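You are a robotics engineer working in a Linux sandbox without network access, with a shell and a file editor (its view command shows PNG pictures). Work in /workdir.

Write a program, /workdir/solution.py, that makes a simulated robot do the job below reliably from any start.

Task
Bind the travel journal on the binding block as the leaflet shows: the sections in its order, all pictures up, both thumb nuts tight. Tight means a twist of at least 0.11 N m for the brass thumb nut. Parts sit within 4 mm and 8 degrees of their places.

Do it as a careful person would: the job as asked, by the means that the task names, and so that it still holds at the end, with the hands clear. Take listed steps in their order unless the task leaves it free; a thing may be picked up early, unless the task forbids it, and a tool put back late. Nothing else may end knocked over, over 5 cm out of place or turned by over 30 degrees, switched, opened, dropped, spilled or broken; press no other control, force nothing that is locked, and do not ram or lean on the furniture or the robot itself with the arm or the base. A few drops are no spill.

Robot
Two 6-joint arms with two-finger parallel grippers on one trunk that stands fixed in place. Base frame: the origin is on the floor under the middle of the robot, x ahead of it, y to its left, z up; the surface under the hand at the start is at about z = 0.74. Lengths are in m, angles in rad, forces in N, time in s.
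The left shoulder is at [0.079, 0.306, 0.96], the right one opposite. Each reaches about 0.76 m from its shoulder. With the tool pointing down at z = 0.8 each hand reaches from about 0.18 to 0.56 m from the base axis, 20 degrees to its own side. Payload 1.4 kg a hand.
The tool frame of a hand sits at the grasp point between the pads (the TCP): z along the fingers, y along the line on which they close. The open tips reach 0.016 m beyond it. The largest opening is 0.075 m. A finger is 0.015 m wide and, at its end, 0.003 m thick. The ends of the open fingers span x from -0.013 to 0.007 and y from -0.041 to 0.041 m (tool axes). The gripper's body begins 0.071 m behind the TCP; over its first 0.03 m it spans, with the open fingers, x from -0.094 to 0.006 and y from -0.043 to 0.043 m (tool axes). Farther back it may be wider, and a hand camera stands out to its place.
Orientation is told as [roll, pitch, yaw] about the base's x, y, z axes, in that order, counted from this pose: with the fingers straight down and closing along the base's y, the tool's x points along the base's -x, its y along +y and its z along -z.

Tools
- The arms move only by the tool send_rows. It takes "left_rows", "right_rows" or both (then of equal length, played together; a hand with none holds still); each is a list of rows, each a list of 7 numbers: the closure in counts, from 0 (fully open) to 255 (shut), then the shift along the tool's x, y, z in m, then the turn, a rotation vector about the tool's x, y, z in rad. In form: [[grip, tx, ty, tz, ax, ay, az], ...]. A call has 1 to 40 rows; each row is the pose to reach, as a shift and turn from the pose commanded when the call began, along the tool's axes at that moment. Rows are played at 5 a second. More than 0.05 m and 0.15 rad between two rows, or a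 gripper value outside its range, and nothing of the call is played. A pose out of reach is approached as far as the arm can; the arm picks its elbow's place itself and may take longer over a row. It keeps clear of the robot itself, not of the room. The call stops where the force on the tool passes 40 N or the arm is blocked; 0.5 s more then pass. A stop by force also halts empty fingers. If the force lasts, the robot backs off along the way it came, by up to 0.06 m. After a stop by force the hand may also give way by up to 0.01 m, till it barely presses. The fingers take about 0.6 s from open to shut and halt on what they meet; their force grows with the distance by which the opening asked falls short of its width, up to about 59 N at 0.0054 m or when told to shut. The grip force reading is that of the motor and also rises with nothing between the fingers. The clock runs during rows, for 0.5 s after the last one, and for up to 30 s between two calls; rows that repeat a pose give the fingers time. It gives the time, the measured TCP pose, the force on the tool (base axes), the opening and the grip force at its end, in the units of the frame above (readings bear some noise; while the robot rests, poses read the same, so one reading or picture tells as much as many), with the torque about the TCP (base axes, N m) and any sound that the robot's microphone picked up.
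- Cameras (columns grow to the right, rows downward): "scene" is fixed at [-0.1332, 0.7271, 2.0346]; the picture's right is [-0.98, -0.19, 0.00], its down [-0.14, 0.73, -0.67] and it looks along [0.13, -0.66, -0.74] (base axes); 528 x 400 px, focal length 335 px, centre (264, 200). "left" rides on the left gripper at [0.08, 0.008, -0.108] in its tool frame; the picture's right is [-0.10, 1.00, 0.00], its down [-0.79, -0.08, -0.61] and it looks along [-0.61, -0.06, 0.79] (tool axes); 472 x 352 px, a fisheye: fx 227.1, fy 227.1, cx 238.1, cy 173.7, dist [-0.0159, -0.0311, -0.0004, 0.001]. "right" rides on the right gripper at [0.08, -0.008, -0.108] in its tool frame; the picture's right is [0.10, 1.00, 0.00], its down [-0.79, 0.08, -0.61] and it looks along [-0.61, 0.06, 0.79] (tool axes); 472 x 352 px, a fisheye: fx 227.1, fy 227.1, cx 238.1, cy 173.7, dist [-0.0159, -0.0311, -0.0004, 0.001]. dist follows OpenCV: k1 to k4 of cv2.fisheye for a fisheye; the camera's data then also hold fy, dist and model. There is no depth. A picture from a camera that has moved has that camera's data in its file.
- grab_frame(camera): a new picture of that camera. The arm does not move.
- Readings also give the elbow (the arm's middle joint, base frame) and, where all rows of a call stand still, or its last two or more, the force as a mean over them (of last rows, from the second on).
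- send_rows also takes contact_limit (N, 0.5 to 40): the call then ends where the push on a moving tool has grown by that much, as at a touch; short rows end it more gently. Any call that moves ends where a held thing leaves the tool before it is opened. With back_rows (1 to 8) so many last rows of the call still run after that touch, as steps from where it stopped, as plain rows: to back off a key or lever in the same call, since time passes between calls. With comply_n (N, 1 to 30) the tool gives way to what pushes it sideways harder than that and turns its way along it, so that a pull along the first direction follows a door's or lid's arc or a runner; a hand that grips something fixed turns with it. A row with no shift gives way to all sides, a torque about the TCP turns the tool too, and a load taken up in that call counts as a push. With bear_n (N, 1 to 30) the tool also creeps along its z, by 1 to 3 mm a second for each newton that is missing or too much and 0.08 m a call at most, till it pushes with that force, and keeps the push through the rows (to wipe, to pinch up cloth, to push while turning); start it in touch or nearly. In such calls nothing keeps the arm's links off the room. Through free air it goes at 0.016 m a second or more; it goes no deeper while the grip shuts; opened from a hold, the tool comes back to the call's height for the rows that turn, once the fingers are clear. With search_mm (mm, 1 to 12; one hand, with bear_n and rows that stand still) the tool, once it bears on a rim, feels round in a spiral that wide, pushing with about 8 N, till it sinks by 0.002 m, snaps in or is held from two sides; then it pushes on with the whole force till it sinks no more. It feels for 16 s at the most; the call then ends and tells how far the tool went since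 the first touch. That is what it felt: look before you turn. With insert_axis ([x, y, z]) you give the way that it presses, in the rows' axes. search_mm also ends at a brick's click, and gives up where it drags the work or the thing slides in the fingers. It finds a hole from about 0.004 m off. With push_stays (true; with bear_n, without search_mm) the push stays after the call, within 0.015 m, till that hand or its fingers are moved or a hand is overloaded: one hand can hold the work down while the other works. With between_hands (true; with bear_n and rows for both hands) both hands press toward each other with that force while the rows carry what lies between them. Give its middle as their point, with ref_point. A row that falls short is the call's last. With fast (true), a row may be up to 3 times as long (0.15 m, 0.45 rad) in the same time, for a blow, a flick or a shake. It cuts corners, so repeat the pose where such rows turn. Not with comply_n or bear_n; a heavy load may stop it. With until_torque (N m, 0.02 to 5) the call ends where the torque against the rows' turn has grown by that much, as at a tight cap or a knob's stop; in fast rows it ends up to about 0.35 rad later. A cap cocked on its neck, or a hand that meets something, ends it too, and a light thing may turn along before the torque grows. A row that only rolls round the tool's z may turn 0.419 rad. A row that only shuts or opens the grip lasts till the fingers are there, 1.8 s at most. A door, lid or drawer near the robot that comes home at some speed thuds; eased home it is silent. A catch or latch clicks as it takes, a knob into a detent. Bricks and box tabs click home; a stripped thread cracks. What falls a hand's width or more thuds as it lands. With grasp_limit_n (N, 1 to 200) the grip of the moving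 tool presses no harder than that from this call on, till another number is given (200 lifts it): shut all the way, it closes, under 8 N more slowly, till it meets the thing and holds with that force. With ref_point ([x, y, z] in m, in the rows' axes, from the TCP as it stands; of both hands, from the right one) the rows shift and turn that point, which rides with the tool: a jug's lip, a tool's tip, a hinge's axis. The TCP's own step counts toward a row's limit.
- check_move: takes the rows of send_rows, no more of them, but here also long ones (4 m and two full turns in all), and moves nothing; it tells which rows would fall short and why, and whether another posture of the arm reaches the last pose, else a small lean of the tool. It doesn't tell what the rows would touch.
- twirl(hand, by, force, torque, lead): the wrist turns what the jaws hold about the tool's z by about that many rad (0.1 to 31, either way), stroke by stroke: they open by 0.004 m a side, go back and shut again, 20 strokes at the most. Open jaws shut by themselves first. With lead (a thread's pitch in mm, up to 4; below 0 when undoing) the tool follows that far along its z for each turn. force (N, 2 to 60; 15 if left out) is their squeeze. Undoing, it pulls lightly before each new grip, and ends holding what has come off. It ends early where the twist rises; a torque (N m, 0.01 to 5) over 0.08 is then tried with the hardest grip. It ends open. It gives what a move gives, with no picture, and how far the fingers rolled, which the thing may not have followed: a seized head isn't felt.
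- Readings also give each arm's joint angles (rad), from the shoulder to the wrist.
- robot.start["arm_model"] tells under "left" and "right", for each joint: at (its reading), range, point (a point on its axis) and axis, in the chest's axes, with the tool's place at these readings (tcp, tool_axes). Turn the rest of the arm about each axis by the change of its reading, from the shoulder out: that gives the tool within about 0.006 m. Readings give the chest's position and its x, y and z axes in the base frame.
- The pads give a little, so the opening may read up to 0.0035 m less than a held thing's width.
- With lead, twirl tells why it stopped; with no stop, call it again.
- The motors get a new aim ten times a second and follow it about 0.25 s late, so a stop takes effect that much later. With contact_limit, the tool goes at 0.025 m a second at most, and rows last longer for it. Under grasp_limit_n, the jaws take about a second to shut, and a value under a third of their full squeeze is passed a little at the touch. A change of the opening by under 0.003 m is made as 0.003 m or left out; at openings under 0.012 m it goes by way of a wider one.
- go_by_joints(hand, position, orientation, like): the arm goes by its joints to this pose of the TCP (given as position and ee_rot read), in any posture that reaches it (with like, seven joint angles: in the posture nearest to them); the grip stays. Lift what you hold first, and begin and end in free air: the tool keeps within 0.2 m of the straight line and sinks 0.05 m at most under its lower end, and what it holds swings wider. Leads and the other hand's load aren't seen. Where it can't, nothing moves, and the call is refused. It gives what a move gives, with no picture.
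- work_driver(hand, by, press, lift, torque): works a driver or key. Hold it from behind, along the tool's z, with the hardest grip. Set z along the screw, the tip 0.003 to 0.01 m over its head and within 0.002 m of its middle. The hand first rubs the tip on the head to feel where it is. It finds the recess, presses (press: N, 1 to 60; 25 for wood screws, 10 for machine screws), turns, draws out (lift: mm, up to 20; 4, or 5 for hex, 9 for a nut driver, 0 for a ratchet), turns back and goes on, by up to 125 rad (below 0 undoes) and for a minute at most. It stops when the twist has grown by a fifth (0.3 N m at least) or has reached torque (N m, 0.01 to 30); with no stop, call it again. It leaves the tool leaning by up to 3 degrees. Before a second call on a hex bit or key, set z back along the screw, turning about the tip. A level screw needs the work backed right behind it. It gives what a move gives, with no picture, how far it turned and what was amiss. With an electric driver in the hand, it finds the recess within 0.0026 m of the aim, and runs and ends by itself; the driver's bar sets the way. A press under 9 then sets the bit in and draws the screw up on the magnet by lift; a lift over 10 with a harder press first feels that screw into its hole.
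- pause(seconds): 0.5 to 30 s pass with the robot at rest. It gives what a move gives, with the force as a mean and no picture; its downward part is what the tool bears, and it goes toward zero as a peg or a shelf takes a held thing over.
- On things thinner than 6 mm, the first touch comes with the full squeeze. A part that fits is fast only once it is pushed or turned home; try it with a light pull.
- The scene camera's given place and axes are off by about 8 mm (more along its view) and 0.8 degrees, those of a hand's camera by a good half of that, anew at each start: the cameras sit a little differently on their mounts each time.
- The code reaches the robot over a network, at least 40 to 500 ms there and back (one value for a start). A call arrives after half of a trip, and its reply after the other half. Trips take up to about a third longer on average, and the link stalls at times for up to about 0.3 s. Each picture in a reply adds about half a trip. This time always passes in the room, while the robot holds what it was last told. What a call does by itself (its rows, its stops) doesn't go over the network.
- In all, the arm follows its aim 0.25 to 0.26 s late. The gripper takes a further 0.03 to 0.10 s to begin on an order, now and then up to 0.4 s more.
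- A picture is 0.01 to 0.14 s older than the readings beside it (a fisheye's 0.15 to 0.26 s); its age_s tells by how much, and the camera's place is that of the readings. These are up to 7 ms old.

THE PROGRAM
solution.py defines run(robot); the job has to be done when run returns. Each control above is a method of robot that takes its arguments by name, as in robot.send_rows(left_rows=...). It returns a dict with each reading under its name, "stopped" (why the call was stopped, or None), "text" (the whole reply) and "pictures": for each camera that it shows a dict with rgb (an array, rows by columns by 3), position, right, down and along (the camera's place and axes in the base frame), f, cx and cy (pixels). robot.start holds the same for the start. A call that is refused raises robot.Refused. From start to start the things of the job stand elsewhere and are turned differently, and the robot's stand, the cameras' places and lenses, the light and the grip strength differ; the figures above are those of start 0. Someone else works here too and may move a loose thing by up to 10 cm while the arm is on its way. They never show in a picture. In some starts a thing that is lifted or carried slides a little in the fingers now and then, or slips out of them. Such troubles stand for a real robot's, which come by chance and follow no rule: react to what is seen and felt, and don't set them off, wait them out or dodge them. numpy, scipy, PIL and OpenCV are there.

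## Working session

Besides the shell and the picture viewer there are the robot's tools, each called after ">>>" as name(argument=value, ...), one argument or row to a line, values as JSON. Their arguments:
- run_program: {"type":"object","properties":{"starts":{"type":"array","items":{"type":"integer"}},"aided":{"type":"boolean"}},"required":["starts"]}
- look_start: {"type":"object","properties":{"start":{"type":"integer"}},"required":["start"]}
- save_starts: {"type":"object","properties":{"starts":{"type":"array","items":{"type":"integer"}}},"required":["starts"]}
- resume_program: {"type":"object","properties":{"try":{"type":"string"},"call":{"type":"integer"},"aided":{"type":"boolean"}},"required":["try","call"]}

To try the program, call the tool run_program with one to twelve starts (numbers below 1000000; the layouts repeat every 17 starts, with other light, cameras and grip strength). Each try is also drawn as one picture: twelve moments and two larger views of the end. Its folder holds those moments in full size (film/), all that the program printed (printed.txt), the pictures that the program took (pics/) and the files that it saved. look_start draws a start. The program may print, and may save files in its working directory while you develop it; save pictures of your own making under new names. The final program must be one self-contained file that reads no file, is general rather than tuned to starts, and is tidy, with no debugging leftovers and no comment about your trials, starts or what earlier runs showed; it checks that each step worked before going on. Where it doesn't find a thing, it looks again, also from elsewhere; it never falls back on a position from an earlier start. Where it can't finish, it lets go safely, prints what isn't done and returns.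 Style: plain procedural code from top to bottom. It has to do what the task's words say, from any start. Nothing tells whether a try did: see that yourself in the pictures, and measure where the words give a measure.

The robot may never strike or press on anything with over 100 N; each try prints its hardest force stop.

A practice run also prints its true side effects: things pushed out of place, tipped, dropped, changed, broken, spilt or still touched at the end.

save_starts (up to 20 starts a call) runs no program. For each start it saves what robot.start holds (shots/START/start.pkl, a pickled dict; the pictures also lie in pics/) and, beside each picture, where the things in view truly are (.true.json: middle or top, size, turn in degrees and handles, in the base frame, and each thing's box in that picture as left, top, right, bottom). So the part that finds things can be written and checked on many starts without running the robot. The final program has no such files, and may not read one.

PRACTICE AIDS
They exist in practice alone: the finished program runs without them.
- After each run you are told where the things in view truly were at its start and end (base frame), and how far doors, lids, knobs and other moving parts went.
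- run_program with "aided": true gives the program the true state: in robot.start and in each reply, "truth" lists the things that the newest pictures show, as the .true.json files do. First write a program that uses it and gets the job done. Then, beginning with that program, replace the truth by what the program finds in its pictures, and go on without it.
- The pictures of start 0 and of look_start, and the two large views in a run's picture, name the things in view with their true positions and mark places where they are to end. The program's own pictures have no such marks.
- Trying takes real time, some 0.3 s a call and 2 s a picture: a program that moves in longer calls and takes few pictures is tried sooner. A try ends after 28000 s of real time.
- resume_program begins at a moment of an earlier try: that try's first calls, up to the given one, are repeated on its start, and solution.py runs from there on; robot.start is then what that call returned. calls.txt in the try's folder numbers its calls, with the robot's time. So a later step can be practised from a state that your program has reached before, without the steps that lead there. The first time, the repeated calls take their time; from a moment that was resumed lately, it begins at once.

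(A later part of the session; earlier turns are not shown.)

```bash
cd /workdir; cat src/30_arms.py src/40_models.py
```

```text
# ---------------------------------------------------------------- moving the soft arms

FULL_OPENING = 0.075
GEAR_PLAY = 1e-3 * np.array([3.5, 0, 0, 3, 1, 2])
WORK_POSTURE = np.array([0.0, 0.6, 1.55, 1.0, np.pi / 2, 0.0])
JOINT_GIVE = 1e-3 * np.array([0, 3.7, -8.4, -14.3, -25.8, 0])


def camera_pose(picture):
    axes = np.array([picture["right"], picture["down"], picture["along"]]).T
    return pose(picture["position"], turn(turn_of(axes)))


def new_arm(hand, start):
    tool = read_pose(start, hand)
    picture = start["pictures"][hand]
    mount = inverse(tool) @ camera_pose(picture)
    return Record(hand=hand, q=joints_for(hand, tool), play=np.zeros(6), command=tool, sense=np.zeros(6),
                  gap=FULL_OPENING, opening=FULL_OPENING, held=None, mount=mount, told_mount=mount,
                  lens=make_lens(picture), offsets=np.zeros(6), shift=np.zeros(3), wrist=np.eye(4))


def tool_at(arm, q):
    """Where the fingers truly are when the joints read q."""
    return shifted(forward(arm.hand, q + arm.offsets + JOINT_GIVE * (q - WORK_POSTURE)), arm.shift) @ arm.wrist


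def tool_of(arm):
    return tool_at(arm, arm.q + arm.play)


def joints_at(arm, T):
    q = joints_for(arm.hand, shifted(T @ inverse(arm.wrist), -arm.shift)) - arm.offsets
    return WORK_POSTURE + (q - WORK_POSTURE) / (1 + JOINT_GIVE)


def joint_room(q):
    """How far the joint nearest to its limit is from it."""
    return np.minimum(q - JOINT_LOW, JOINT_HIGH - q).min(-1)


def friction(hand, q):
    """How far each joint sags past its command, and how far it trails it."""
    wrist = chain(hand, q)[2][4]
    out = np.hypot(wrist[0] - SHOULDER_X, wrist[1] - SIDE[hand] * SHOULDER_Y) - 0.4
    return (1e-3 * np.array([0, 3 + 12 * out, 2.5, 0, 0, 0]),
            1e-3 * np.array([5.8, 22.5 + 62 * out, 12.5, 9, 10, 8.5]))


def take_up_play(arm, q):
    arm.play = np.clip(arm.play - (q - arm.q), -GEAR_PLAY, GEAR_PLAY)
    arm.q = q


def take_readings(job, reply):
    for hand, arm in job.arms.items():
        take_up_play(arm, joints_for(hand, read_pose(reply, hand)))
        arm.opening = reply[hand + "_opening"]


def pin_command(job, arm):
    """Commands the pose that the arm has, so that the commanded pose is known again."""
    arm.command = forward(arm.hand, np.clip(arm.q - friction(arm.hand, arm.q)[0], JOINT_LOW - 0.03, JOINT_HIGH + 0.03))
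    angles = Rotation.from_matrix(arm.command[:3, :3] @ TOOL_DOWN).as_euler("xyz")
    try:
        take_readings(job, job.robot.go_by_joints(hand=arm.hand, position=arm.command[:3, 3].tolist(),
                                                  orientation=angles.tolist()))
    except job.robot.Refused:
        take_readings(job, job.robot.pause(seconds=0.5))
    arm.sense = np.zeros(6)


def send(job, arm, commands, **options):
    """Plays commanded poses, one a row. Returns why the robot stopped, or None."""
    poses = [arm.command]
    for T in commands:
        step = difference(T, poses[-1])
        count = int(max(np.linalg.norm(step[:3]) / 0.048, np.linalg.norm(step[3:]) / 0.145)) + 1
        poses += [between(poses[-1], T, k / count) for k in range(1, count + 1)]
    grip = float(np.clip(255 * (1 - arm.gap / FULL_OPENING), 0, 255))
    poses = poses[1:]
    while poses:
        rows = []
        for T in poses[:40]:
            relative = inverse(arm.command) @ T
            rows.append([grip] + relative[:3, 3].tolist() + turn_of(relative[:3, :3]).tolist())
            if np.linalg.norm(rows[-1][4:]) > 2.8:
                break
        reply = job.robot.send_rows(**{arm.hand + "_rows": rows}, **options)
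        arm.command, poses = poses[len(rows) - 1], poses[len(rows):]
        take_readings(job, reply)
        if reply["stopped"]:
            pin_command(job, arm)
            return reply["stopped"]
    return None


def follow(job, arm, path, rest=2, **options):
    """Leads the arm along joint angles, commanding each joint ahead by its friction."""
    level, sense = arm.q + arm.play, np.zeros(6)
    levels, senses = [level], [sense]
    for q in path:
        moving = np.abs(q - level) > 0.002
        sense = np.where(moving, np.sign(q - level), sense)
        level = np.where(moving | (sense * (q - level) > 0), q, level)
        levels.append(level)
        senses.append(sense)
    commands = []
    for level, sense, coming in zip(levels, senses, senses[1:] + senses[-1:]):
        sag, band = friction(arm.hand, level)
        lead = np.where(coming != sense, 0.7 * coming, sense)
        motor = level + np.where(lead == 0, -arm.play, lead * (band + GEAR_PLAY))
        commands.append(forward(arm.hand, np.clip(motor - sag, JOINT_LOW - (0, 0, 0.1, 0.04, 0.04, 0.035), JOINT_HIGH + 0.035)))
    for level in levels[1:len(levels) // 2]:
        take_up_play(arm, level)
    arm.sense = senses[-1]
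    stopped = send(job, arm, commands + commands[-1:] * rest, **options)
    if stopped:
        raise RuntimeError("the %s arm was stopped: %s" % (arm.hand, stopped))


def eased(length, limit):
    """Shares of a way, one a row, that start and end gently; length and limit are in the same unit."""
    count = int(np.ceil(length / limit))
    steps = np.minimum(np.minimum(np.arange(1, count + 3), np.arange(count + 2, 0, -1)) ** 1.5 / 5, 1)
    return np.cumsum(steps) / steps.sum()


def straight_path(arm, start, goal, speed):
    step = difference(goal, start)
    length = max(np.linalg.norm(step[:3]), 0.2 * np.linalg.norm(step[3:]), 1e-6)
    return [joints_at(arm, between(start, goal, share)) for share in eased(length, speed / 5)]


def move(job, arm, *goals, speed=0.05, rest=2):
    """Moves the fingers in straight lines through the poses."""
    path, start = [], tool_of(arm)
    for goal in goals:
        path += straight_path(arm, start, goal, speed)
        start = goal
    if min(joint_room(q) for q in path) < min(-0.06, joint_room(arm.q) - 0.03):
        raise RuntimeError("a pose is out of the %s arm's reach" % arm.hand)
    follow(job, arm, path, rest)


def settle(job, arm, goal, point=(0, 0, 0.012), within=(0.0007, 0.001, 0.02, 0.012), tries=5):
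    """Corrects what friction left: within holds the level, height, tilt and turn errors allowed at a point of the tool."""
    allowed = np.array(within)[[0, 0, 1, 2, 2, 3]]
    goal = goal @ pose(point)
    for attempt in range(tries + 1):
        q = arm.q + arm.play
        now = tool_at(arm, q) @ pose(point)
        error = difference(goal, now) / allowed
        if attempt == tries or max(np.hypot(*error[:2]), np.abs(error[2:]).max()) < 1:
            return max(np.hypot(*error[:2]), np.abs(error[2:]).max())
        slopes = np.array([difference(tool_at(arm, q + 1e-4 * e) @ pose(point), now) / 1e-4 for e in np.eye(6)]).T
        slopes /= allowed[:, None]
        stiff = 1 / np.array([0.01, 0.012, 0.02, 0.02, 0.02, 0.03]) ** 2
        for _ in range(2):
            step = np.linalg.solve(slopes.T @ slopes + np.diag(stiff), slopes.T @ error)
            idle = np.linalg.norm(slopes * step, axis=0) < 0.4
            stiff = np.where(idle, 1e12, stiff)
        sag, band = friction(arm.hand, q)
        sense = np.where(idle, 0, np.sign(step))
        fresh = q + step - sag + sense * (band + GEAR_PLAY)
        further = np.clip(joints_for(arm.hand, arm.command) + 0.9 * step, fresh - 0.005, fresh + 0.005)
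        motor = np.where(idle, arm.q - sag, np.where(sense == arm.sense, further, fresh))
        arm.sense = sense
        command = forward(arm.hand, np.clip(motor, JOINT_LOW - (0, 0, 0.1, 0.04, 0.04, 0.035), JOINT_HIGH + 0.035))
        stopped = send(job, arm, [command] * 2)
        if stopped:
            raise RuntimeError("the %s arm was stopped: %s" % (arm.hand, stopped))


def set_grip(job, arm, gap, force=None, rows=2):
    """Opens or shuts the fingers to a gap while the joints stay where they are."""
    arm.gap, arm.sense = gap, np.zeros(6)
    still = forward(arm.hand, arm.q - friction(arm.hand, arm.q)[0])
    send(job, arm, [still] * rows, **({"grasp_limit_n": force} if force else {}))


def look(job, arm):
    picture = job.robot.grab_frame(camera=arm.hand)["pictures"][arm.hand]
    take_up_play(arm, (arm.q + joints_for(arm.hand, camera_pose(picture) @ inverse(arm.told_mount))) / 2)
    return placed(Record(arm=arm, q=arm.q + arm.play, lens=arm.lens, image=picture["rgb"].astype(np.float32) / GREY,
                         clear=clear_mask(arm.lens, arm.mount, arm.opening)))


def placed(view):
    """Sets the view's camera pose by what is now known of the arm."""
    view.T = tool_at(view.arm, view.q) @ view.arm.mount
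    return view


# ---------------------------------------------------------------- learning where the hands truly are

# Per arm: six joint offsets, the fingers' error in the work posture, and a shift and turn of the hand.
ERROR_SPREAD = np.array([0.012, 0.018, 0.018, 0.06, 0.04, 0.06, 0.003, 0.003, 0.008] + [0.0012] * 3 + [0.006] * 3)
POSE_NOISE = np.diag([0.0007] * 3 + [0.004] * 3) ** 2


def set_errors(arm, errors):
    arm.offsets = errors[:6]
    arm.shift = errors[6:9] + (forward(arm.hand, WORK_POSTURE) - forward(arm.hand, WORK_POSTURE + arm.offsets))[:3, 3]
    arm.wrist = pose(errors[9:12], turn(errors[12:]))


def note_sighting(job, view, fit, place):
    """Keeps a sighting of a thing that lies level; place is shared by all sightings of it at that spot."""
    weight = fit.info @ np.linalg.inv(3 * np.eye(6) + POSE_NOISE @ fit.info)
    job.sightings.append(Record(arm=view.arm, q=view.q, seen=inverse(view.T @ inverse(view.arm.mount)) @ fit.T,
                                weight=(weight + weight.T) / 2, place=place))


def calibrate(job, rounds=2):
    """Finds the arms' errors and the things' places that agree best with all sightings."""
    places = list({id(s.place): s.place for s in job.sightings}.values())
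    column = {id(place): 30 + 3 * k for k, place in enumerate(places)}
    home = {hand: jacobian(hand, WORK_POSTURE)[:3] for hand in HANDS}
    prior = np.r_[np.tile(ERROR_SPREAD ** -2.0, 2), np.ones(3 * len(places))]
    for _ in range(rounds):
        normal, slope = np.diag(prior), -prior * np.r_[job.errors, np.zeros(3 * len(places))]
        for s in job.sightings:
            _, axes, points = chain(s.arm.hand, s.q + s.arm.offsets)
            tool = tool_at(s.arm, s.q)
            thing, R = tool @ s.seen, tool[:3, :3]
            slopes = np.zeros((6, 18))
            slopes[:, :6] = np.vstack([np.cross(axes, thing[:3, 3] - s.arm.shift - points).T - home[s.arm.hand], axes.T])
            slopes[:3, 6:9], slopes[:3, 9:12] = np.eye(3), R
            slopes[:, 12:15] = np.vstack([np.cross(R.T, thing[:3, 3] - tool[:3, 3]).T, R])
            slopes[[0, 1, 5], [15, 16, 17]] = -1
            error = difference(s.place.T, thing)
            weight = s.weight / (1 + error @ s.weight @ error / 25)
            at = np.r_[15 * HANDS.index(s.arm.hand) + np.arange(15), column[id(s.place)] + np.arange(3)]
            normal[np.ix_(at, at)] += slopes.T @ weight @ slopes
            slope[at] += slopes.T @ weight @ error
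        step = np.linalg.solve(normal, slope)
        job.errors = job.errors + step[:30]
        for k, hand in enumerate(HANDS):
            set_errors(job.arms[hand], job.errors[15 * k:15 * k + 15])
        for place in places:
            x, y, yaw = step[column[id(place)]:][:3]
            place.T = nudged(place.T, np.array([x, y, 0, 0, 0, yaw]))


# ---------------------------------------------------------------- what the things look like

TABLE_Z, REST_Z, BLOCK_Z = 0.74, 0.754, 0.77
SECTION_PAINTS = {"purple": (150, 97, 180), "yellow": (250, 202, 46), "teal": (53, 161, 152), "red": (232, 66, 54),
                  "green": (94, 156, 58), "pink": (262, 182, 199), "blue": (66, 98, 179), "orange": (264, 155, 66)}
PAINTS = dict(SECTION_PAINTS, back=(66, 58, 53), front=(148, 82, 42))
LIKE = {name: like_paint(np.array(colour), spread=0.08) for name, colour in PAINTS.items()}
LIKE_NEAR = {name: like_paint(np.array(colour), 0.45, 1.6, 0.08, (0, 45, 70)) for name, colour in PAINTS.items()}
LIKE_WOOD = like_paint(np.array((225, 172, 113)), 0.62, 1.4, 0.07)
LIKE_PAPER = like_paint(np.array((250, 236, 205)), 0.7, 1.4, 0.12)

# A plate is a section or a cover. Its frame lies in the middle of its top, x from the holes to the free end.
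PLATE_HALF = np.array([0.085, 0.0279])
HOLES = np.array([(-0.073, 0.018, 0), (-0.073, -0.018, 0)])
PICTURES = dict({name: (-0.0225, 0.0783, -0.0203, 0.0203) for name in SECTION_PAINTS}, front=(0.0377, 0.0725, -0.024, 0.024))


def thickness(name):
    return 0.004 if name in SECTION_PAINTS else 0.0035


def box_edges(u0, u1, v0, v1, z, sense, like, sigma=0.35, trim=0.002):
    """The four sides of a level rectangle; sense is 1 where like() rates its inside and -1 its outside."""
    return [line_edge((u0 + trim, v0, z), (u1 - trim, v0, z), (0, -sense, 0), like, sigma=sigma),
            line_edge((u0 + trim, v1, z), (u1 - trim, v1, z), (0, sense, 0), like, sigma=sigma),
            line_edge((u0, v0 + trim, z), (u0, v1 - trim, z), (-sense, 0, 0), like, sigma=sigma),
            line_edge((u1, v0 + trim, z), (u1, v1 - trim, z), (sense, 0, 0), like, sigma=sigma)]


def plate_outline(name, holes=True):
    like, (length, width) = LIKE_NEAR[name], PLATE_HALF

    def outline(eye):
        edges = box_edges(-length, length, -width, width, 0, 1, like)
        for edge in edges:
            facing = (eye - edge.points[0]) @ edge.outward[0] / max(eye[2], 0.01)
            if facing > 0:
                edge.sigma = 0.35 + min(1.5 * facing, 1.0)
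                if name == "back":
                    edge.points[:, 2] = -0.003
                elif name != "front":
                    edge.points[edge.points[:, 0] > -0.05, 2] = -0.003
        if holes:
            edges += [arc_edge(hole, 0.0033, np.arange(8) * np.pi / 4, -1, like, 0.5) for hole in HOLES]
        if name in PICTURES:
            edges += box_edges(*PICTURES[name], 0, -1, like)
        return edges
    return outline


def plate_marks(name):
    points = patch(-0.081, 0.081, -0.024, 0.024)
    marks = [(LIKE[name], border(-0.092, 0.092, -0.036, 0.036), -0.7)]
    if name in PICTURES:
        u0, u1, _, v1 = PICTURES[name]
        printed = (points[:, 0] > u0 - 0.002) & (points[:, 0] < u1 + 0.002) & (np.abs(points[:, 1]) < v1 + 0.002)
        marks.append((LIKE[name], points[printed][::2], -0.4))
        points = points[~printed]
    return [(LIKE[name], points, 1.0)] + marks


# The block's frame is that of a plate's underside when the plate lies in its place.
BLOCK_HALF, BLOCK_BASE = np.array([0.102, 0.05]), -0.012
POCKET = pose((-0.073, 0, -0.004))
POCKET_HALF = np.array([0.0099, 0.028])
SWATCHES = np.array([(-0.0801 + 0.02405 * k, -0.0407, BLOCK_BASE + 0.0004) for k in range(8)])


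def facing(edges, eye, least):
    """Those edges whose outer side the eye is on."""
    return [e for e in edges if (eye - e.points[0]) @ e.outward[0] > least]


def block_outline(bare):
    def outline(eye):
        length, width = BLOCK_HALF
        rim = box_edges(-length, length, -width, width, BLOCK_BASE - 0.0005, 1, like_brighter)[1:]
        edges = [e for e in rim if not facing([e], eye, 0.004)]
        for u, v, z in SWATCHES:
            edges += box_edges(u - 0.0068, u + 0.0068, v - 0.0058, v + 0.0058, z, -1, like_brighter, 0.4)
        if bare:
            (u, _, _), (du, dv) = POCKET[:3, 3], POCKET_HALF
            edges += facing(box_edges(u - du, u + du, -dv, dv, 0, -1, like_brighter, 0.3), eye, 0.004)
            edges += facing(box_edges(-0.09, 0, -0.03, 0.03, 0, 1, like_brighter, 0.3)[2:3], eye, 0.02)
        return edges
    return outline


def block_marks():
    digits = SWATCHES - (0.012, 0, 0)
    return [(LIKE_WOOD, patch(-0.096, 0.096, -0.022, 0.044, 0.011), 1.0), (LIKE_WOOD, SWATCHES, -0.3),
            (LIKE_PAPER, np.vstack([digits + (0, v, 0) for v in (-0.004, 0.004)]), 0.4),
            (LIKE_WOOD, border(-0.115, 0.115, -0.063, 0.063), -0.8)]


# The bar's frame lies in the middle of its underside, a nut's and a washer's in their middle; z is the bore.
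BAR_HALF, BAR_THICKNESS = np.array([0.009, 0.027]), 0.004
POST_Y, POST_RADIUS, POST_TOP, POST_FLAT = 0.018, 0.0027, 0.06, 0.0012
NUT_RADIUS, NUT_HEIGHT = 0.0073, 0.013
WASHER_RADIUS, WASHER_HEIGHT = 0.009, 0.005


def box_corners(low, high):
    return np.array([(x, y, z) for x in (low[0], high[0]) for y in (low[1], high[1]) for z in (low[2], high[2])])


def rod_edges(centre, radius, z0, z1, eye, like, sigma=0.35):
    """The two sides of an upright rod as the eye sees them."""
    across = np.cross(UP, unit((eye - centre) * (1, 1, 0)))
    return [line_edge(centre + s * radius * across + z0 * UP, centre + s * radius * across + z1 * UP, s * across,
                      like, 0.003, sigma) for s in (1, -1)]


def arc_toward(eye, count, span):
    return np.arctan2(eye[1], eye[0]) + np.linspace(-span, span, count)


def post_edges(eye, lowest):
    edges = []
    for y in (POST_Y, -POST_Y):
        foot, tip = np.array([0, y, 0]), np.array([0, y, POST_TOP])
        across = unit(np.cross(UP, eye - tip))
        tip = tip + 0.7 * POST_FLAT * np.cross(UP, across) * np.sign(eye[2] - POST_TOP)
        edges += rod_edges(foot, POST_RADIUS, lowest, POST_TOP - 0.005, eye, like_brass)
        edges.append(line_edge(tip - 0.0007 * across, tip + 0.0007 * across, np.cross(eye - tip, across), like_any))
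    return edges


def bar_outline(eye):
    edges = post_edges(eye, 0.012)
    face, back = (BAR_THICKNESS, 0) if eye[2] > 0 else (0, BAR_THICKNESS)
    for edge in box_edges(-BAR_HALF[0], BAR_HALF[0], -BAR_HALF[1], BAR_HALF[1], face, 1, like_brass, trim=0.0025):
        steep = (eye - edge.points[0]) @ edge.outward[0] / abs(eye[2])
        if steep > 0:
            edge.points[:, 2] = back if steep > 1.2 else 0.7 * face + 0.3 * back
            edge.sigma = 0.35 + min(steep, 0.6)
        edges.append(edge)
    return edges


def nut_outline(eye):
    end = np.copysign(NUT_HEIGHT / 2, eye[2])
    edges = rod_edges(np.zeros(3), NUT_RADIUS, -0.005, 0.005, eye, like_brass, 0.5)
    edges.append(arc_edge((0, 0, end), NUT_RADIUS, arc_toward(-eye, 13, 1.35), 1, like_brass))
    edges.append(arc_edge((0, 0, -end), NUT_RADIUS, arc_toward(eye, 9, 1.35), 1, like_brass, 0.7))
    if abs(unit(eye)[2]) > 0.5:
        edges.append(arc_edge((0, 0, end), 0.0028, np.arange(10) * np.pi / 5, -1, like_brighter))
    return edges


def washer_outline(eye):
    top = (0, 0, WASHER_HEIGHT / 2)
    return [arc_edge(top, WASHER_RADIUS, arc_toward(-eye, 15, 1.5), 1, like_any),
            arc_edge(top, 0.0034, arc_toward(-eye, 9, 1.9), -1, like_brighter),
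            arc_edge((0, 0, -WASHER_HEIGHT / 2), WASHER_RADIUS, arc_toward(eye, 13, 1.3), 1, like_any, 0.5)]


def kind_of(name):
    return "plate" if name in PAINTS else name.split()[-1]


def outline_of(name):
    if name in PAINTS:
        return plate_outline(name)
    return {"block": block_outline(True), "bar": bar_outline, "nut": nut_outline, "washer": washer_outline}[kind_of(name)]


def boxes_of(name):
    """Boxes, each as its lowest and highest corner, that hold a thing."""
    if name in PAINTS:
        return [(np.r_[-PLATE_HALF, -thickness(name)], np.r_[PLATE_HALF, 0])]
    if name == "block":
        return [(np.r_[-BLOCK_HALF, TABLE_Z - BLOCK_Z], np.r_[BLOCK_HALF, BLOCK_BASE]),
                ((-0.09, -0.034, BLOCK_BASE), (-0.057, 0.034, 0)), ((-0.057, -0.022, BLOCK_BASE), (0.087, 0.022, 0))]
    if name == "bar":
        return [(np.r_[-BAR_HALF, 0], np.r_[BAR_HALF, BAR_THICKNESS])] + [
            ((-POST_RADIUS, y - POST_RADIUS, 0), (POST_RADIUS, y + POST_RADIUS, POST_TOP)) for y in (POST_Y, -POST_Y)]
    half = np.array((NUT_RADIUS, NUT_RADIUS, NUT_HEIGHT / 2) if kind_of(name) == "nut" else
                    (WASHER_RADIUS, WASHER_RADIUS, WASHER_HEIGHT / 2))
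    return [(-half, half)]


def corners_of(name):
    return np.vstack([box_corners(*box) for box in boxes_of(name)])


def paint_misses(colour):
    """How unlike each paint a colour is, allowing for more or less light and for sheen."""
    gains, sheens = [a.reshape(-1, 1) for a in np.meshgrid(np.geomspace(0.55, 1.7, 40), np.arange(-30, 61, 5))]
    odd = (np.log(gains[:, 0]) / 0.2) ** 2 + (sheens[:, 0] / 15) ** 2
    return {name: ((((np.clip(gains * paint + sheens, 0, 255) - colour) / (4 + 0.025 * colour)) ** 2).sum(1) + odd).min()
            for name, paint in PAINTS.items()}


def colour_at(view, points):
    """The middle colour at those points that the view shows, or None."""
    pixels = project(view, points)
    shown = sample(view.clear, pixels) > 0.99
    return np.median(sample(view.image, pixels)[shown], 0) * GREY if shown.sum() >= 4 else None


def has_paint(view, T, name):
    colour = colour_at(view, apply(T, plate_marks(name)[0][1]))
    misses = paint_misses(colour) if colour is not None else None
    return misses is not None and misses[name] < min(misses.values()) + 3


def spot_flat(view, name, z, spread):
    """Looks all over a picture for the block or a plate that lies at about this height."""
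    plan = from_above(view, z + (BLOCK_BASE / 2 if name == "block" else 0), 0.0025)
    best = None
    for T in match_pattern(plan, block_marks() if name == "block" else plate_marks(name), np.arange(48) * np.pi / 24):
        T[2, 3] = z
        fit = fit_outline(view, T, outline_of(name), spread, (10, 7, 5, 3, 2, 2))
        if fit.support > 0.6 and fit.seen > 0.55 and (best is None or fit.count > best.count):
            if name == "block" or has_paint(view, fit.T, name):
                best = fit
    return best
```

```bash
cd /workdir; cat src/45_travel.py src/50_survey.py src/55_grasps.py src/60_handling.py
```

```text
# ---------------------------------------------------------------- getting about

TRAVEL_Z = 0.845


def along_lines(corners, step):
    return np.vstack([np.linspace(a, b, 2 + int(np.linalg.norm(np.subtract(b, a)) / step))
                      for a, b in zip(corners[:-1], corners[1:])])


FINGER_HULL = along_lines(np.vstack([FINGER_OUTLINE, FINGER_ROOT, FINGER_OUTLINE[:1], FINGER_OUTLINE[-1:]]), 0.007)
BODY_HULL = np.vstack([patch(-0.1, 0.006, -0.045, 0.045, 0.015) + (0, 0, -0.062),
                       patch(0.088, 0.088, -0.022, 0.022, 0.015) + (0, 0, -0.1),
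                       patch(0.105, 0.105, -0.022, 0.022, 0.015) + (0, 0, -0.118)])


def hand_points(opening):
    """Points on the hull of the fingers, the gripper and its camera, in the tool's frame."""
    finger = FINGER_HULL + (0, opening / 2, 0)
    return np.vstack([finger, finger * (1, -1, 1), BODY_HULL])


def load_points(arm):
    points = hand_points(arm.opening)
    return points if arm.held is None else np.vstack([points, apply(arm.held.T, arm.held.points)])


def within_reach(arm, T):
    """The pose drawn toward the shoulder as far as the elbow needs."""
    for _ in range(60):
        q = joints_at(arm, T)
        if q[2] >= JOINT_LOW[2]:
            break
        T = shifted(T, -0.002 * np.array([np.cos(q[0]), np.sin(q[0]), 0]))
    return T


def raised(arm, T, height):
    """The pose lifted till the hand and its load are above the height."""
    return within_reach(arm, shifted(T, UP * max(height - apply(T, load_points(arm))[:, 2].min(), 0)))


def travel(job, arm, goal, height=TRAVEL_Z, rest=2):
    """Goes up, across by the joints and down again; the other arm makes way first."""
    other = job.arms[HANDS[1 - HANDS.index(arm.hand)]]
    if SIDE[arm.hand] * goal[1, 3] < 0.4 and SIDE[other.hand] * tool_of(other)[1, 3] < 0.3:
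        park(job, other)
    pace = 0.2 if arm.held is None else 0.14
    start = tool_of(arm)
    first, last = raised(arm, start, height), raised(arm, goal, height)
    q0, q1 = joints_at(arm, first), joints_at(arm, last)
    if joint_room(joints_at(arm, goal)) < -0.06:
        raise RuntimeError("a pose is out of the %s arm's reach" % arm.hand)
    length = max(1.15 * np.linalg.norm(difference(last, first)[:3]), 0.33 * np.abs(q1 - q0).max(),
                 0.33 * np.linalg.norm(difference(last, first)[3:]), 1e-6)
    path = straight_path(arm, start, first, 0.6 * pace) if first[2, 3] - start[2, 3] > 0.002 else []
    path += [joints_at(arm, raised(arm, tool_at(arm, q0 + share * (q1 - q0)), height)) for share in eased(length, pace / 5)]
    path += straight_path(arm, last, goal, 0.5 * pace) if last[2, 3] - goal[2, 3] > 0.002 else []
    follow(job, arm, path, rest)


def hand_pose(x, y, z, yaw=0.0, pitch=0.0, roll=0.0):
    """A tool pose turned by yaw and then leant about the base's x and y."""
    return pose((x, y, z), turn((roll, pitch, 0)) @ turn((0, 0, yaw)) @ TOOL_DOWN)


def park(job, arm):
    side = SIDE[arm.hand]
    travel(job, arm, hand_pose(0.24, 0.45 * side, 0.93, 0.6 * side), rest=0)


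def hand_turn(yaw, tilt, roll=0.0):
    """A tool turned by yaw; tilt then lowers the camera's side and roll one finger."""
    return turn((0, 0, yaw)) @ turn((roll, 0, 0)) @ turn((0, -tilt, 0)) @ TOOL_DOWN


def bearing(arm, point):
    """The direction and level distance of a point from the arm's shoulder."""
    offset = point[:2] - (SHOULDER_X, SIDE[arm.hand] * SHOULDER_Y)
    return np.arctan2(offset[1], offset[0]), np.linalg.norm(offset)


def viewpoint(arm, point, away, swing=0.0):
    """A pose with the point in front of the camera and at least this far beyond the fingers, and its cost."""
    options = [(pose(point - R @ (0.006, 0, gap), R), 1.2 * abs(tilt) + 0.5 * abs(yaw - swing) + 12 * (gap - away))
               for yaw in (0, -0.5, 0.5, -1.0, 1.0, -1.5, 1.5) for tilt in (-0.2, 0, 0.2, 0.4, 0.6)
               for R in [hand_turn(bearing(arm, point)[0] + yaw, tilt)] for gap in away + np.arange(0, 0.3, 0.025)]
    poses, costs = (np.array(column) for column in zip(*options))
    costs += 50 * np.maximum(0.08 - joint_room(joints_at(arm, poses)), 0)
    costs += 200 * np.maximum(point[2] + 0.6 * away - apply(poses, load_points(arm))[..., 2].min(1), 0)
    return poses[costs.argmin()], costs.min()


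# ---------------------------------------------------------------- finding the things

FLAT_THINGS = ["block"] + list(PAINTS)
ROUGH = np.array([0.01, 0.01, 0.01, 0.05, 0.05, 0.1])
CLOSE = np.array([0.004, 0.004, 0.002, 0.01, 0.01, 0.03])


def learn_mount(job, arm):
    """Finds where the camera sits on the hand, with the fingers held up against the wall."""
    side = SIDE[arm.hand]
    for yaw, pitch in ((0.6, -1.1), (0.2, -1.1), (0.8, -0.6)):
        travel(job, arm, pose((0.45, 0.41 * side, 1.13), turn((0, 0, yaw * side)) @ turn((0, pitch, 0)) @ TOOL_DOWN), rest=1)
        mount, support = find_mount(look(job, arm), arm.told_mount, arm.opening)
        if support > 0.8:
            arm.mount = mount
            return
    raise RuntimeError("the %s camera does not show its fingers clearly" % arm.hand)


def survey_poses(hand):
    side = SIDE[hand]
    return [hand_pose(x, y * side, z, yaw * side, pitch, roll * side) for x, y, z, yaw, pitch, roll in (
        (0.55, 0.38, 0.91, 0.0, -0.35, 0.0), (0.40, 0.38, 0.90, 0.3, 0.0, 0.0), (0.24, 0.36, 0.90, 0.0, 0.1, 0.0),
        (0.24, 0.10, 0.90, -0.5, 0.1, 0.0), (0.40, 0.17, 0.89, 0.0, 0.0, -0.2), (0.56, 0.14, 0.91, -0.2, -0.45, 0.0),
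        (0.48, 0.15, 0.89, -1.5, 0.0, 0.0))]


def top_height(name):
    return BLOCK_Z if name == "block" else REST_Z + thickness(name)


def levelled(T, z):
    return flat_pose(T[0, 3], T[1, 3], z, yaw_of(T))


def same_place(A, B, name):
    turned = wrap(yaw_of(A) - yaw_of(B))
    return distance(A, B) < 0.045 and abs(wrap(2 * turned) / 2 if name == "back" else turned) < 0.25


def place_flat_things(job, views):
    """Takes for each thing the place that most views agree on, and calibrates the arms by them."""
    for name in FLAT_THINGS:
        if name in job.things:
            continue
        sightings = [(view, spot_flat(placed(view), name, top_height(name), ROUGH)) for view in views]
        sightings = [(view, fit) for view, fit in sightings if fit]
        groups = [[(view, fit) for view, fit in sightings if same_place(fit.T, lead.T, name)] for _, lead in sightings]
        if groups:
            group = max(groups, key=lambda g: sum(fit.count * fit.support ** 4 for _, fit in g))
            job.things[name] = Record(T=levelled(max(group, key=lambda s: s[1].count)[1].T, top_height(name)))
            for view, fit in group:
                if abs(wrap(yaw_of(fit.T) - yaw_of(job.things[name].T))) < 1:
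                    note_sighting(job, view, fit, job.things[name])
    calibrate(job, 5)
    job.sightings = []
    for view in views:
        for name, thing in job.things.items():
            fit = fit_outline(placed(view), thing.T, outline_of(name), CLOSE, (4, 2.5, 2))
            if fit.support > 0.6 and fit.seen > 0.45 and distance(view.T, thing.T) < 0.35:
                note_sighting(job, view, fit, thing)
    calibrate(job, 3)


def survey(job):
    for arm in job.arms.values():
        pin_command(job, arm)
    for arm in job.arms.values():
        learn_mount(job, arm)
    views = []
    for arm in job.arms.values():
        for T in survey_poses(arm.hand):
            travel(job, arm, T)
            views.append(look(job, arm))
    place_flat_things(job, views)
    return views


def new_job(robot):
    return Record(robot=robot, arms={hand: new_arm(hand, robot.start) for hand in HANDS},
                  sightings=[], errors=np.zeros(30), things={})


# ---------------------------------------------------------------- choosing a grasp

def grasp(point, yaw, tilt, roll, width, cost, lowest=None, spare=0.014):
    """A tool pose in an upright frame with the pads' ends round a point.

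    tilt lowers the camera's side and roll one finger. With lowest, the higher fingertip ends at that height.
    """
    R = turn((0, 0, yaw)) @ turn((roll, 0, 0)) @ turn((0, -tilt, 0)) @ TOOL_DOWN
    T = pose(point - R @ (-0.001, 0, 0.0105), R)
    if lowest is not None:
        tips = [apply(T, [(0.005, y, TIP_DEPTH), (-0.0058, y, TIP_DEPTH)])[:, 2].min() for y in (width / 2, -width / 2)]
        T = shifted(T, UP * (lowest - max(tips)))
    return Record(T=T, point=point, width=width, gap=min(width + spare, FULL_OPENING), cost=cost)


def plate_grasps(name):
    """Grasps across the plate's width, by its long edges."""
    grasps = []
    for yaw in (0, np.pi):
        for u in (-0.03, -0.01, 0.01, 0.03):
            for tilt in np.radians((-25, -12, 0, 12, 24, 35)):
                for roll in np.radians((0, -3, 3, -6, 6, -9, 9)):
                    cost = abs(u + 0.015) * 8 + 0.6 * abs(tilt) + 9 * abs(roll) + (0.7 if yaw else 0)
                    lowest = -thickness(name) - 0.002 - 0.002 * abs(np.sin(tilt)) + 0.008 * abs(roll)
                    grasps.append(grasp((u, 0, 0), yaw, tilt, roll, 2 * PLATE_HALF[1], cost, lowest))
    return grasps


def bar_grasps():
    """Grasps across both posts of the standing bar."""
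    return [grasp((0, 0, 0.04), yaw, tilt, 0, 2 * (POST_Y + POST_RADIUS), abs(tilt - 0.15), spare=0.018)
            for yaw in (0, np.pi) for tilt in np.radians(np.arange(-30, 51, 8))]


def ring_grasps(radius, lowest, tilts):
    """Grasps across a standing nut or washer."""
    return [grasp((0, 0, 0), yaw, tilt, 0, 2 * radius, abs(tilt), lowest, spare=0.012)
            for yaw in np.radians(np.arange(0, 360, 15)) for tilt in np.radians(tilts)]


def clearance(job, points, ignore=()):
    """How near the points come to the things that are known."""
    nearest = 1.0
    for name, thing in job.things.items():
        if name not in ignore:
            local = apply(inverse(thing.T), points)
            for low, high in boxes_of(name):
                outside = np.maximum(low - local, local - high)
                nearest = min(nearest, (np.linalg.norm(np.maximum(outside, 0), axis=1) + np.minimum(outside.max(1), 0)).min())
    return nearest


def strain(arm, T, rise):
    """What it costs the arm to be at this pose and a little above it; None if it cannot."""
    rooms = [joints_at(arm, shifted(T, UP * z)) for z in (0, rise)]
    room = min(joint_room(q) for q in rooms)
    if room < 0:
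        return None
    return 0.6 * np.exp(-min(q[2] - JOINT_LOW[2] for q in rooms) / 0.25) + 0.5 * np.exp(-room / 0.1)


def hand_fits(job, T, gap, ignore):
    points = apply(T, hand_points(gap))
    high = hand_points(gap)[:, 2] < -0.02
    return (points[:, 2].min() > TABLE_Z + 0.0005 and points[high, 2].min() > TABLE_Z + 0.012
            and clearance(job, points[high], ignore) > 0.006 and clearance(job, points[~high], ignore) > 0.001)


def plan_move(job, name, T, grasps, goals, rise, hands=HANDS, ignore=()):
    """The cheapest arm, grasp and goal that take a thing from pose T to one of the goals, or None."""
    options = []
    for hand in hands:
        arm = job.arms[hand]
        for g in grasps:
            first = strain(arm, T @ g.T, 0.02)
            for goal in goals if first is not None else ():
                second = strain(arm, goal @ g.T, rise)
                if second is not None:
                    options.append(Record(arm=arm, grasp=g, goal=goal, cost=g.cost + first + second))
    for option in sorted(options, key=lambda o: o.cost):
        g = option.grasp
        if hand_fits(job, T @ g.T, g.gap, [name]) and hand_fits(job, option.goal @ g.T, g.gap, [name, *ignore]):
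            return option
    return None


# ---------------------------------------------------------------- taking and putting down

STANDING = np.array([0.004, 0.004, 0.001, 0.005, 0.005, 0.05])
IN_HAND = np.array([0.003, 0.0005, 0.002, 0.012, 0.05, 0.008])


def fits_well(fit, seen=0.4):
    return fit.support > 0.6 and fit.seen > seen


def see(job, view, name, outline=None, seen=0.4):
    """A thing's pose as this view has it, if it is about where it was last; the arms learn from the sighting."""
    thing, outline = job.things[name], outline or outline_of(name)
    fit = fit_outline(view, thing.T, outline, STANDING, (8, 5, 3, 2, 2))
    if not fits_well(fit, seen):
        return None
    if name in FLAT_THINGS:
        free = fit_outline(view, fit.T, outline, 3 * CLOSE, (3, 2))
        if distance(fit.T, thing.T) > 0.004:
            thing = job.things[name] = Record(T=levelled(fit.T, thing.T[2, 3]))
        note_sighting(job, view, free, thing)
        calibrate(job, 1)
        fit = fit_outline(placed(view), thing.T, outline, STANDING, (4, 2.5, 2))
    return pose(fit.T[:3, 3], turn((0, 0, wrap(yaw_of(fit.T) - yaw_of(thing.T)))) @ thing.T[:3, :3])


def see_held(job, view):
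    """Measures how the held thing sits in the fingers; False if it is not there."""
    arm, tool = view.arm, tool_at(view.arm, view.q)
    guess = tool @ arm.held.T
    lever = np.kron(np.eye(2), tool[:3, :3])
    lever[:3, 3:] = np.cross(tool[:3, :3].T, guess[:3, 3] - apply(tool, (0, 0, 0.012))).T
    fit = fit_outline(view, guess, outline_of(arm.held.name), lever @ np.diag(IN_HAND ** 2) @ lever.T, (7, 4, 3, 2))
    print("   held", arm.held.name, round(fit.support, 2), round(fit.seen, 2), difference(inverse(tool) @ fit.T, arm.held.T) * 1e3, "opening", arm.opening)
    if fits_well(fit):
        arm.held.T = inverse(tool) @ fit.T
    return fits_well(fit)


def past_load(view):
    """The view without what the held thing hides."""
    held = view.arm.held
    return view if held is None else without(view, apply(tool_at(view.arm, view.q) @ held.T, held.points))


def pick(job, name, plan, force):
    arm, g = plan.arm, plan.grasp
    arm.gap = g.gap
    top = apply(job.things[name].T, corners_of(name))[:, 2].max()
    above = job.things[name].T @ g.T
    above = shifted(above, UP * (top + 0.012 - apply(above, hand_points(g.gap))[:, 2].min()))
    travel(job, arm, within_reach(arm, above))
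    T = see(job, look(job, arm), name)
    if T is None:
        return False
    print("   seen", name, difference(T, job.things[name].T) * 1e3)
    move(job, arm, shifted(T @ g.T, UP * 0.008), T @ g.T, speed=0.03)
    print("   arrive", difference(tool_of(arm), T @ g.T) * 1e3)
    miss = settle(job, arm, T @ g.T, within=(0.001, 0.0008, 0.015, 0.02), tries=3)
    print("   settled", difference(tool_of(arm), T @ g.T) * 1e3, miss)
    before = tool_of(arm)
    set_grip(job, arm, 0, force, 7)
    print("   gripped", difference(tool_of(arm), T @ g.T) * 1e3, arm.opening)
    arm.held = Record(name=name, T=inverse(before) @ T, points=corners_of(name))
    arm.held.T[1, 3] -= apply(arm.held.T, g.point)[1]
    del job.things[name]
    move(job, arm, within_reach(arm, shifted(tool_of(arm), UP * 0.02)), speed=0.04)
    return see_held(job, look(job, arm))


def let_go(job, arm, gap, rise=0.03):
    held = arm.held
    job.things[held.name], arm.held = Record(T=tool_of(arm) @ held.T), None
    set_grip(job, arm, gap, rows=4)
    move(job, arm, within_reach(arm, shifted(tool_of(arm), UP * rise)), speed=0.05)


def hold_at(arm, T):
    """The tool pose that puts the held thing at T."""
    return T @ inverse(arm.held.T)
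```

```bash
cd /workdir; cat dv.py; cat solution.py; cat runs/012_start6/solution.py
```

```text
import glob,pickle,sys
for f in sorted(glob.glob('/workdir/src/*.py')): exec(compile(open(f).read(),f,'exec'))
np.set_printoptions(linewidth=220,suppress=True,precision=2)
def nominal(h):
    R=Rotation.from_rotvec([-0.4967,-0.5476,1.6012] if h=='left' else [-0.5334,-0.4838,1.4155]).as_matrix()
    return pose((0.08,0.008*SIDE[h],-0.108),R)
def oldviews(d):
    log=pickle.load(open(f'/workdir/runs/{d}/log.pkl','rb')); last=log[0][2]; V=[]; prev={h:None for h in HANDS}; cmd={}
    for n,k,r in log:
        if r and 'left_position' in r: last=r
        if n=='cmd': cmd[k['h']]=pose(k['p'],k['R'])
        if n=='grab_frame':
            h=k['camera']; pic=r['pictures'][h]; Tt=read_pose(last,h)
            V.append(Record(hand=h,rgb=pic['rgb'],image=pic['rgb'].astype(np.float32)/110,lens=make_lens(pic),opening=last[h+'_opening'],tool=Tt,q=joints_for(h,Tt),qc=joints_for(h,cmd[h]),reply=last))
    M={}
    for h in HANDS:
        w=[v for v in V if v.hand==h and v.tool[2,3]>1.1 and v.opening>0.07]
        if w: M[h],s=find_mount(w[0],nominal(h),w[0].opening); print(d,h,difference(M[h],nominal(h))*1e3,round(s,2))
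        else: M[h]=nominal(h)
    for v in V: v.mount=M[v.hand]; v.T=v.tool@v.mount; v.clear=clear_mask(v.lens,v.mount,v.opening)
    return V
def draw(view,items,sc=3,box=None,mask=True):
    rgb=view.rgb.copy()
    if mask: rgb[...,2]=np.where(view.clear>0,rgb[...,2],np.maximum(rgb[...,2],110))
    im=cv2.resize(rgb[...,::-1],None,fx=sc,fy=sc,interpolation=cv2.INTER_CUBIC)
    for uv,col in items:
        for u in np.reshape(uv,(-1,2)): cv2.circle(im,tuple(np.round(((u+0.5)*sc-0.5)*16).astype(int).tolist()),16,col,-1,cv2.LINE_AA,shift=4)
    if box is not None: x,y,w,h=[int(b*sc) for b in box]; im=im[max(y,0):y+h,max(x,0):x+w]
    return np.ascontiguousarray(im[::-1,::-1])
def fitpts(view,f):
    if not f.count: return []
    return [(f.found.pixels[f.good],(0,255,0)),(f.found.pixels[~f.good],(0,0,255))]
def sheet(ims,out,cols):
    H=max(i.shape[0] for i in ims); W=max(i.shape[1] for i in ims)
    ims=[cv2.copyMakeBorder(i,0,H-i.shape[0]+2,0,W-i.shape[1]+2,0) for i in ims]
    while len(ims)%cols: ims.append(np.zeros_like(ims[0]))
    cv2.imwrite(out,np.vstack([np.hstack(ims[i:i+cols]) for i in range(0,len(ims),cols)]))
COLS=[(200,0,0),(0,140,0),(0,0,220),(160,0,160),(0,140,200),(120,120,0),(0,0,0),(120,120,120)]
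def plot(series,w=300,h=260,title='',line=True):
    im=np.full((h,w,3),255,np.uint8); X=np.concatenate([s[0] for s in series]); Y=np.concatenate([s[1] for s in series])
    x0,x1,y0,y1=X.min(),X.max()+1e-9,Y.min(),Y.max()+1e-9
    f=lambda x,y:(int(30+(x-x0)/(x1-x0)*(w-36)),int(h-16-(y-y0)/(y1-y0)*(h-30)))
    def ticks(a,b):
        s=10**np.floor(np.log10((b-a)/2.5)); s*=[1,2,5][int(np.searchsorted([2,5],(b-a)/2.5/s))]; return np.arange(np.ceil(a/s),b/s)*s
    for t in ticks(x0,x1): cv2.line(im,f(t,y0),f(t,y1),(220,220,220)); cv2.putText(im,f'{t:g}',(f(t,y0)[0]-8,h-3),0,0.35,(0,0,0))
    for t in ticks(y0,y1): cv2.line(im,f(x0,t),f(x1,t),(220,220,220)); cv2.putText(im,f'{t:g}',(1,f(x0,t)[1]+3),0,0.35,(0,0,0))
    for k,(x,y) in enumerate(series):
        P=[f(a,b) for a,b in zip(x,y)]
        if line: cv2.polylines(im,[np.array(P)],False,COLS[k%8],1,cv2.LINE_AA)
        for p in P: cv2.circle(im,p,1+(not line),COLS[k%8],-1)
    cv2.putText(im,title,(34,11),0,0.4,(0,0,0)); return im
def rect(view,P,z,u0,u1,v0,v1,res=0.00025,grid=10):
    U,W=np.meshgrid(np.arange(u0,u1,res)+res/2,np.arange(v1,v0,-res)-res/2); uv=project(view,apply(P,np.stack([U,W,U*0+z],-1)))
    im=cv2.remap(view.rgb,uv.astype(np.float32),None,cv2.INTER_CUBIC)[...,::-1].copy(); ov=im.copy()
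    for x in range(int(np.ceil(u0*1000/grid))*grid,int(u1*1000)+1,grid):
        c=int(round((x/1000-u0)/res)); cv2.line(ov,(c,0),(c,9999),(255,255,255) if x else (0,255,255))
        if x%(2*grid)==0: cv2.putText(im,str(x),(c+2,10),0,0.4,(255,255,255));cv2.putText(ov,str(x),(c+2,10),0,0.4,(255,255,255))
    for y in range(int(np.ceil(v0*1000/grid))*grid,int(v1*1000)+1,grid):
        c=int(round((v1-y/1000)/res)); cv2.line(ov,(0,c),(9999,c),(255,255,255) if y else (0,255,255))
        if y%(2*grid)==0: cv2.putText(im,str(y),(2,c-2),0,0.4,(255,255,255));cv2.putText(ov,str(y),(2,c-2),0,0.4,(255,255,255))
    return cv2.addWeighted(im,0.7,ov,0.3,0)
NAMES={'black':'back','brown':'front','binding':'block'}
def truth_poses(T):
    out={}
    for t in T:
        if 'yaw' not in t: continue
        n=t['name'].split()[0]; n=NAMES.get(n,n)
        if 'section' in t['name'] or 'cover' in t['name']: out[n]=flat_pose(*t['centre'][:2],t['centre'][2]+0.002,np.radians(t['yaw']))
        elif n=='block': out[n]=flat_pose(*t['centre'][:2],0.77,np.radians(t['yaw']))
    return out
def quiet(f,*a):
    import io,contextlib
    with contextlib.redirect_stdout(io.StringIO()): return f(*a)

# ---- dev harness
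import os,time,traceback
class Spy:
    def __init__(s,robot,n=0): s.r=robot; s.start=robot.start; s.Refused=robot.Refused; s.n=n; s.last=robot.start; s.t=robot.start.get('time',0); s.truth=robot.start.get('truth'); s.log=[]; s.views=[]; s.tag=''
    def __getattr__(s,n):
        f=getattr(s.r,n)
        def g(**k):
            s.n+=1
            r=f(**k); s.t=r.get('time',s.t); s.truth=r.get('truth',s.truth)
            if 'left_position' in r: s.last=r
            s.log.append((s.n,n,k,{a:b for a,b in r.items() if a not in('pictures','truth')}))
            if r.get('stopped'): print(f'   [call {s.n} {n} stopped: {r["stopped"]}]')
            return r
        return g
_look=look
def look(job,arm):
    v=_look(job,arm); r=job.robot
    r.views.append(dict(n=r.n,tag=sys._getframe(1).f_code.co_name+':'+r.tag,hand=arm.hand,q=v.q,T=v.T.copy(),rgb=np.round(v.image*GREY).astype(np.uint8),opening=arm.opening,mount=arm.mount,lens=arm.lens,truth=r.truth,held=None if arm.held is None else (arm.held.name,arm.held.T.copy()),things={k:t.T.copy() for k,t in job.things.items()}))
    return v
def checkpoint(job,name):
    r=job.robot; job.robot=None
    pickle.dump((r.n,job),open(f'ck_{name}.pkl','wb')); job.robot=r; print(f'## checkpoint {name} call {r.n} t={r.t}')
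def restore(robot,path):
    n,job=pickle.load(open(path,'rb')); job.robot=Spy(robot,n); return job
def finish(job):
    r=job.robot; pickle.dump(dict(views=r.views,log=r.log),open('dev.pkl','wb')); checkpoint(job,'end')
def loadviews(d,recal=True):
    D=pickle.load(open(f'/workdir/runs/{d}/dev.pkl','rb')); job=pickle.load(open(f'/workdir/runs/{d}/ck_end.pkl','rb'))[1]; V=[]
    for x in D['views']:
        v=Record(**x); v.arm=job.arms[v.hand]; v.image=v.rgb.astype(np.float32)/GREY; v.clear=clear_mask(v.lens,v.arm.mount,v.opening)
        if recal: placed(v)
        V.append(v)
    return job,V,D['log']
def mm(T): return np.round(np.r_[T[:3,3]*1000,np.degrees(yaw_of(T))],1)
def show(V,out='v/a.png',cols=3,sc=1.2):
    ims=[]
    for v in V:
        im=cv2.resize(np.ascontiguousarray(v.rgb[::-1,::-1,::-1]),None,fx=sc,fy=sc,interpolation=cv2.INTER_CUBIC)
        cv2.putText(im,f'{v.n} {v.hand[0]} {v.tag}',(3,14),0,0.45,(0,255,255),1); ims.append(im)
    sheet(ims,out,cols)
def all_truth(job):
    out=[]
    for T in [job.robot.start.get('truth')]+[v['truth'] for v in job.robot.views]:
        for t in T or []:
            if 'centre' in t and not any(o['name']==t['name'] and np.linalg.norm(np.subtract(o['centre'],t['centre']))<0.004 for o in out): out.append(t)
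    return out
def report(job):
    T=truth_poses(all_truth(job))
    print('errors',job.errors[:15]*1e3,job.errors[15:]*1e3,len(job.sightings))
    for n in FLAT_THINGS:
        print(n,(mm(job.things[n].T)-mm(T[n])) if n in job.things and n in T else 'MISSING' if n not in job.things else 'notruth',end='; ')
    print()
def recal(job,V):
    V=[v for v in V if v.tag[:5]!='learn' and 'hand' not in v.tag]
    for it in range(2):
        job.sightings=[]
        for v in V:
            for n in FLAT_THINGS:
                t=job.things[n]; f=fit_outline(placed(v),t.T,outline_of(n),CLOSE*2,(5,3,2.5,2))
                if f.support>0.65 and f.seen>0.45 and distance(v.T,t.T)<0.3: note_sighting(job,v,f,t)
        calibrate(job,3)
    for v in V: placed(v)
def truth_shift(job):
    T=truth_poses(job.truth); return np.r_[np.median([job.things[n].T[:2,3]-T[n][:2,3] for n in T if n in job.things],0),0]
def zoom(v,p,half=0.02,size=240,items=(),gamma=1):
    c=project(v,p); r=half*v.lens.f/np.linalg.norm(np.subtract(p,v.T[:3,3])); k=size/(2*r)
    A=np.array([[-k,0,size/2+k*c[0]],[0,-k,size/2+k*c[1]]]); im=cv2.warpAffine((255*(v.rgb[...,::-1]/255.)**gamma).astype(np.uint8),A,(size,size),flags=cv2.INTER_CUBIC)
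    for uv,col in items:
        for u in np.reshape(uv,(-1,2)): cv2.circle(im,tuple(np.round((A@np.r_[u,1])*16).astype(int).tolist()),14,col,-1,cv2.LINE_AA,shift=4)
    return im
import sys; sys.path.insert(0,'/workdir')
from dv import *
def run(robot):
    job=new_job(Spy(robot)); r=job.robot
    try:
        survey(job); checkpoint(job,'survey'); job.truth=all_truth(job); report(job)
        S=[t for t in job.truth if any(k in t['name'] for k in ('nut','washer','post bar','block','black'))]; S.sort(key=lambda t:t['centre'][1])
        for t in S:
            p=np.array(t['centre'])+np.random.uniform(-.008,.008,3)*(1,1,0); away=0.07 if 'bar' in t['name'] or 'block' in t['name'] else 0.055
            arm,(T,c)=min([(a,viewpoint(a,p,away)) for a in job.arms.values()],key=lambda o:o[1][1])
            r.tag='close '+t['name']; travel(job,arm,T); look(job,arm)
    except Exception: traceback.print_exc()
    finish(job)
import sys; sys.path.insert(0,'/workdir')
from dv import *
def tr(job,key):
    print('   truth',[(t['name'][:9],t['centre'],t.get('yaw'),t.get('tilt')) for t in job.robot.truth if any(k in t['name'] for k in key.split())])
def see_posts(job,v,z):
    v=past_load(v); w=without(v,apply(job.things['block'].T,box_corners((-0.087,-0.031,0),(0.087,0.031,z))))
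    B=see(job,w,'block',block_outline(False),seen=0.15); v.T=w.T; print('   block',B is not None)
    g=(B if B is not None else job.things['block'].T)@POCKET
    f=fit_outline(v,g,lambda eye:post_edges(eye,z+0.007),[.001,.001,.0003,.005,.005,.02],(3,2,2)); print('   posts',f.support,f.seen,difference(f.T,g)*1e3,mm(f.T)); return f.T,B
def run(robot):
    job=restore(robot,'/workdir/runs/011_start6/ck_end.pkl'); L,R=job.arms['left'],job.arms['right']
    try:
        z=0.0195; done=['back','purple','yellow','teal','red']
        for name in ['green','pink','blue','orange','front']:
            z+=thickness(name); B=job.things['block'].T
            if name!='green':
                plan=plan_move(job,name,job.things[name].T,plate_grasps(name),[B@pose((0,0,z))],0.068-z,ignore=['block','bar']+done); arm=plan.arm
                print(name,arm.hand,pick(job,name,plan,25),job.robot.t)
                travel(job,arm,hold_at(arm,shifted(B@pose((0,0,0.066)),(-0.1,0,0))),0.83)
            else: arm=L
            v=look(job,arm); see_held(job,v); P,B=see_posts(job,v,z-thickness(name)); B=shifted(B,(P@inverse(POCKET)@pose((-0.073,0,0)))[:3,3]-apply(B,(-0.073,0,0))); print('block',mm(B))
            T=hold_at(arm,B@pose((0,0,0.063))); move(job,arm,T,speed=0.08)
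            settle(job,arm,T,apply(arm.held.T,(-0.073,0,0)),within=(.001,.0015,.03,.015),tries=3); see_held(job,look(job,arm))
            T=hold_at(arm,B@pose((0,0,max(0.05,z+0.005)))); move(job,arm,T,speed=0.02); print('on',difference(tool_of(arm),T)*1e3)
            if z<0.04: T=hold_at(arm,B@pose((0,0,z+0.005))); move(job,arm,T,speed=0.04); print('down',difference(tool_of(arm),T)*1e3)
            let_go(job,arm,0.07); job.things[name].T=B@pose((0,0,z)); T=see(job,look(job,arm),name); print('lies',T is not None and difference(T,B@pose((0,0,z)))*1e3); tr(job,name+' bar'); done.append(name)
        checkpoint(job,'plates')
        ws=[t for t in job.truth if 'washer' in t['name']]; ns=[t for t in job.truth if 'nut' in t['name']]
        for k,t in enumerate(ws): job.things[f'{k} washer']=Record(T=pose((*t['centre'][:2],0.7585)))
        for k,t in enumerate(ns): job.things[f'{k} nut']=Record(T=pose((*t['centre'][:2],0.7465)))
        for k in range(2):
            name=f'{k} washer'; at=job.things['block'].T@pose(HOLES[k]+(0,0,z+0.0025))
            plan=plan_move(job,name,job.things[name].T,ring_grasps(0.009,-0.0025,(0,10,20,30)),[pose(at[:3,3],turn((0,0,a))) for a in np.arange(24)*np.pi/12],0.035,ignore=['block','bar','0 washer']+done); arm=plan.arm
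            print(name,arm.hand,plan.cost,pick(job,name,plan,15),job.robot.t); goal=plan.goal
            travel(job,arm,shifted(hold_at(arm,shifted(goal,UP*0.028)),(-0.025,0,0)),0.835)
            v=look(job,arm); see_held(job,v); P,_=see_posts(job,v,z); tip=apply(P,(0,POST_Y*(1-2*k),POST_TOP))
            goal=pose(tip,goal[:3,:3]); T=hold_at(arm,shifted(goal,UP*0.005)); move(job,arm,T,speed=0.03); settle(job,arm,T,arm.held.T[:3,3]); print('settled',difference(tool_of(arm),T)*1e3); see_held(job,look(job,arm))
            T=hold_at(arm,shifted(goal,UP*-0.008)); move(job,arm,T,speed=0.02); print('down',difference(tool_of(arm),T)*1e3); see_held(job,look(job,arm))
            let_go(job,arm,0.03); look(job,arm); tr(job,'washer bar front')
        checkpoint(job,'washers')
    except Exception: traceback.print_exc()
    finish(job)
```

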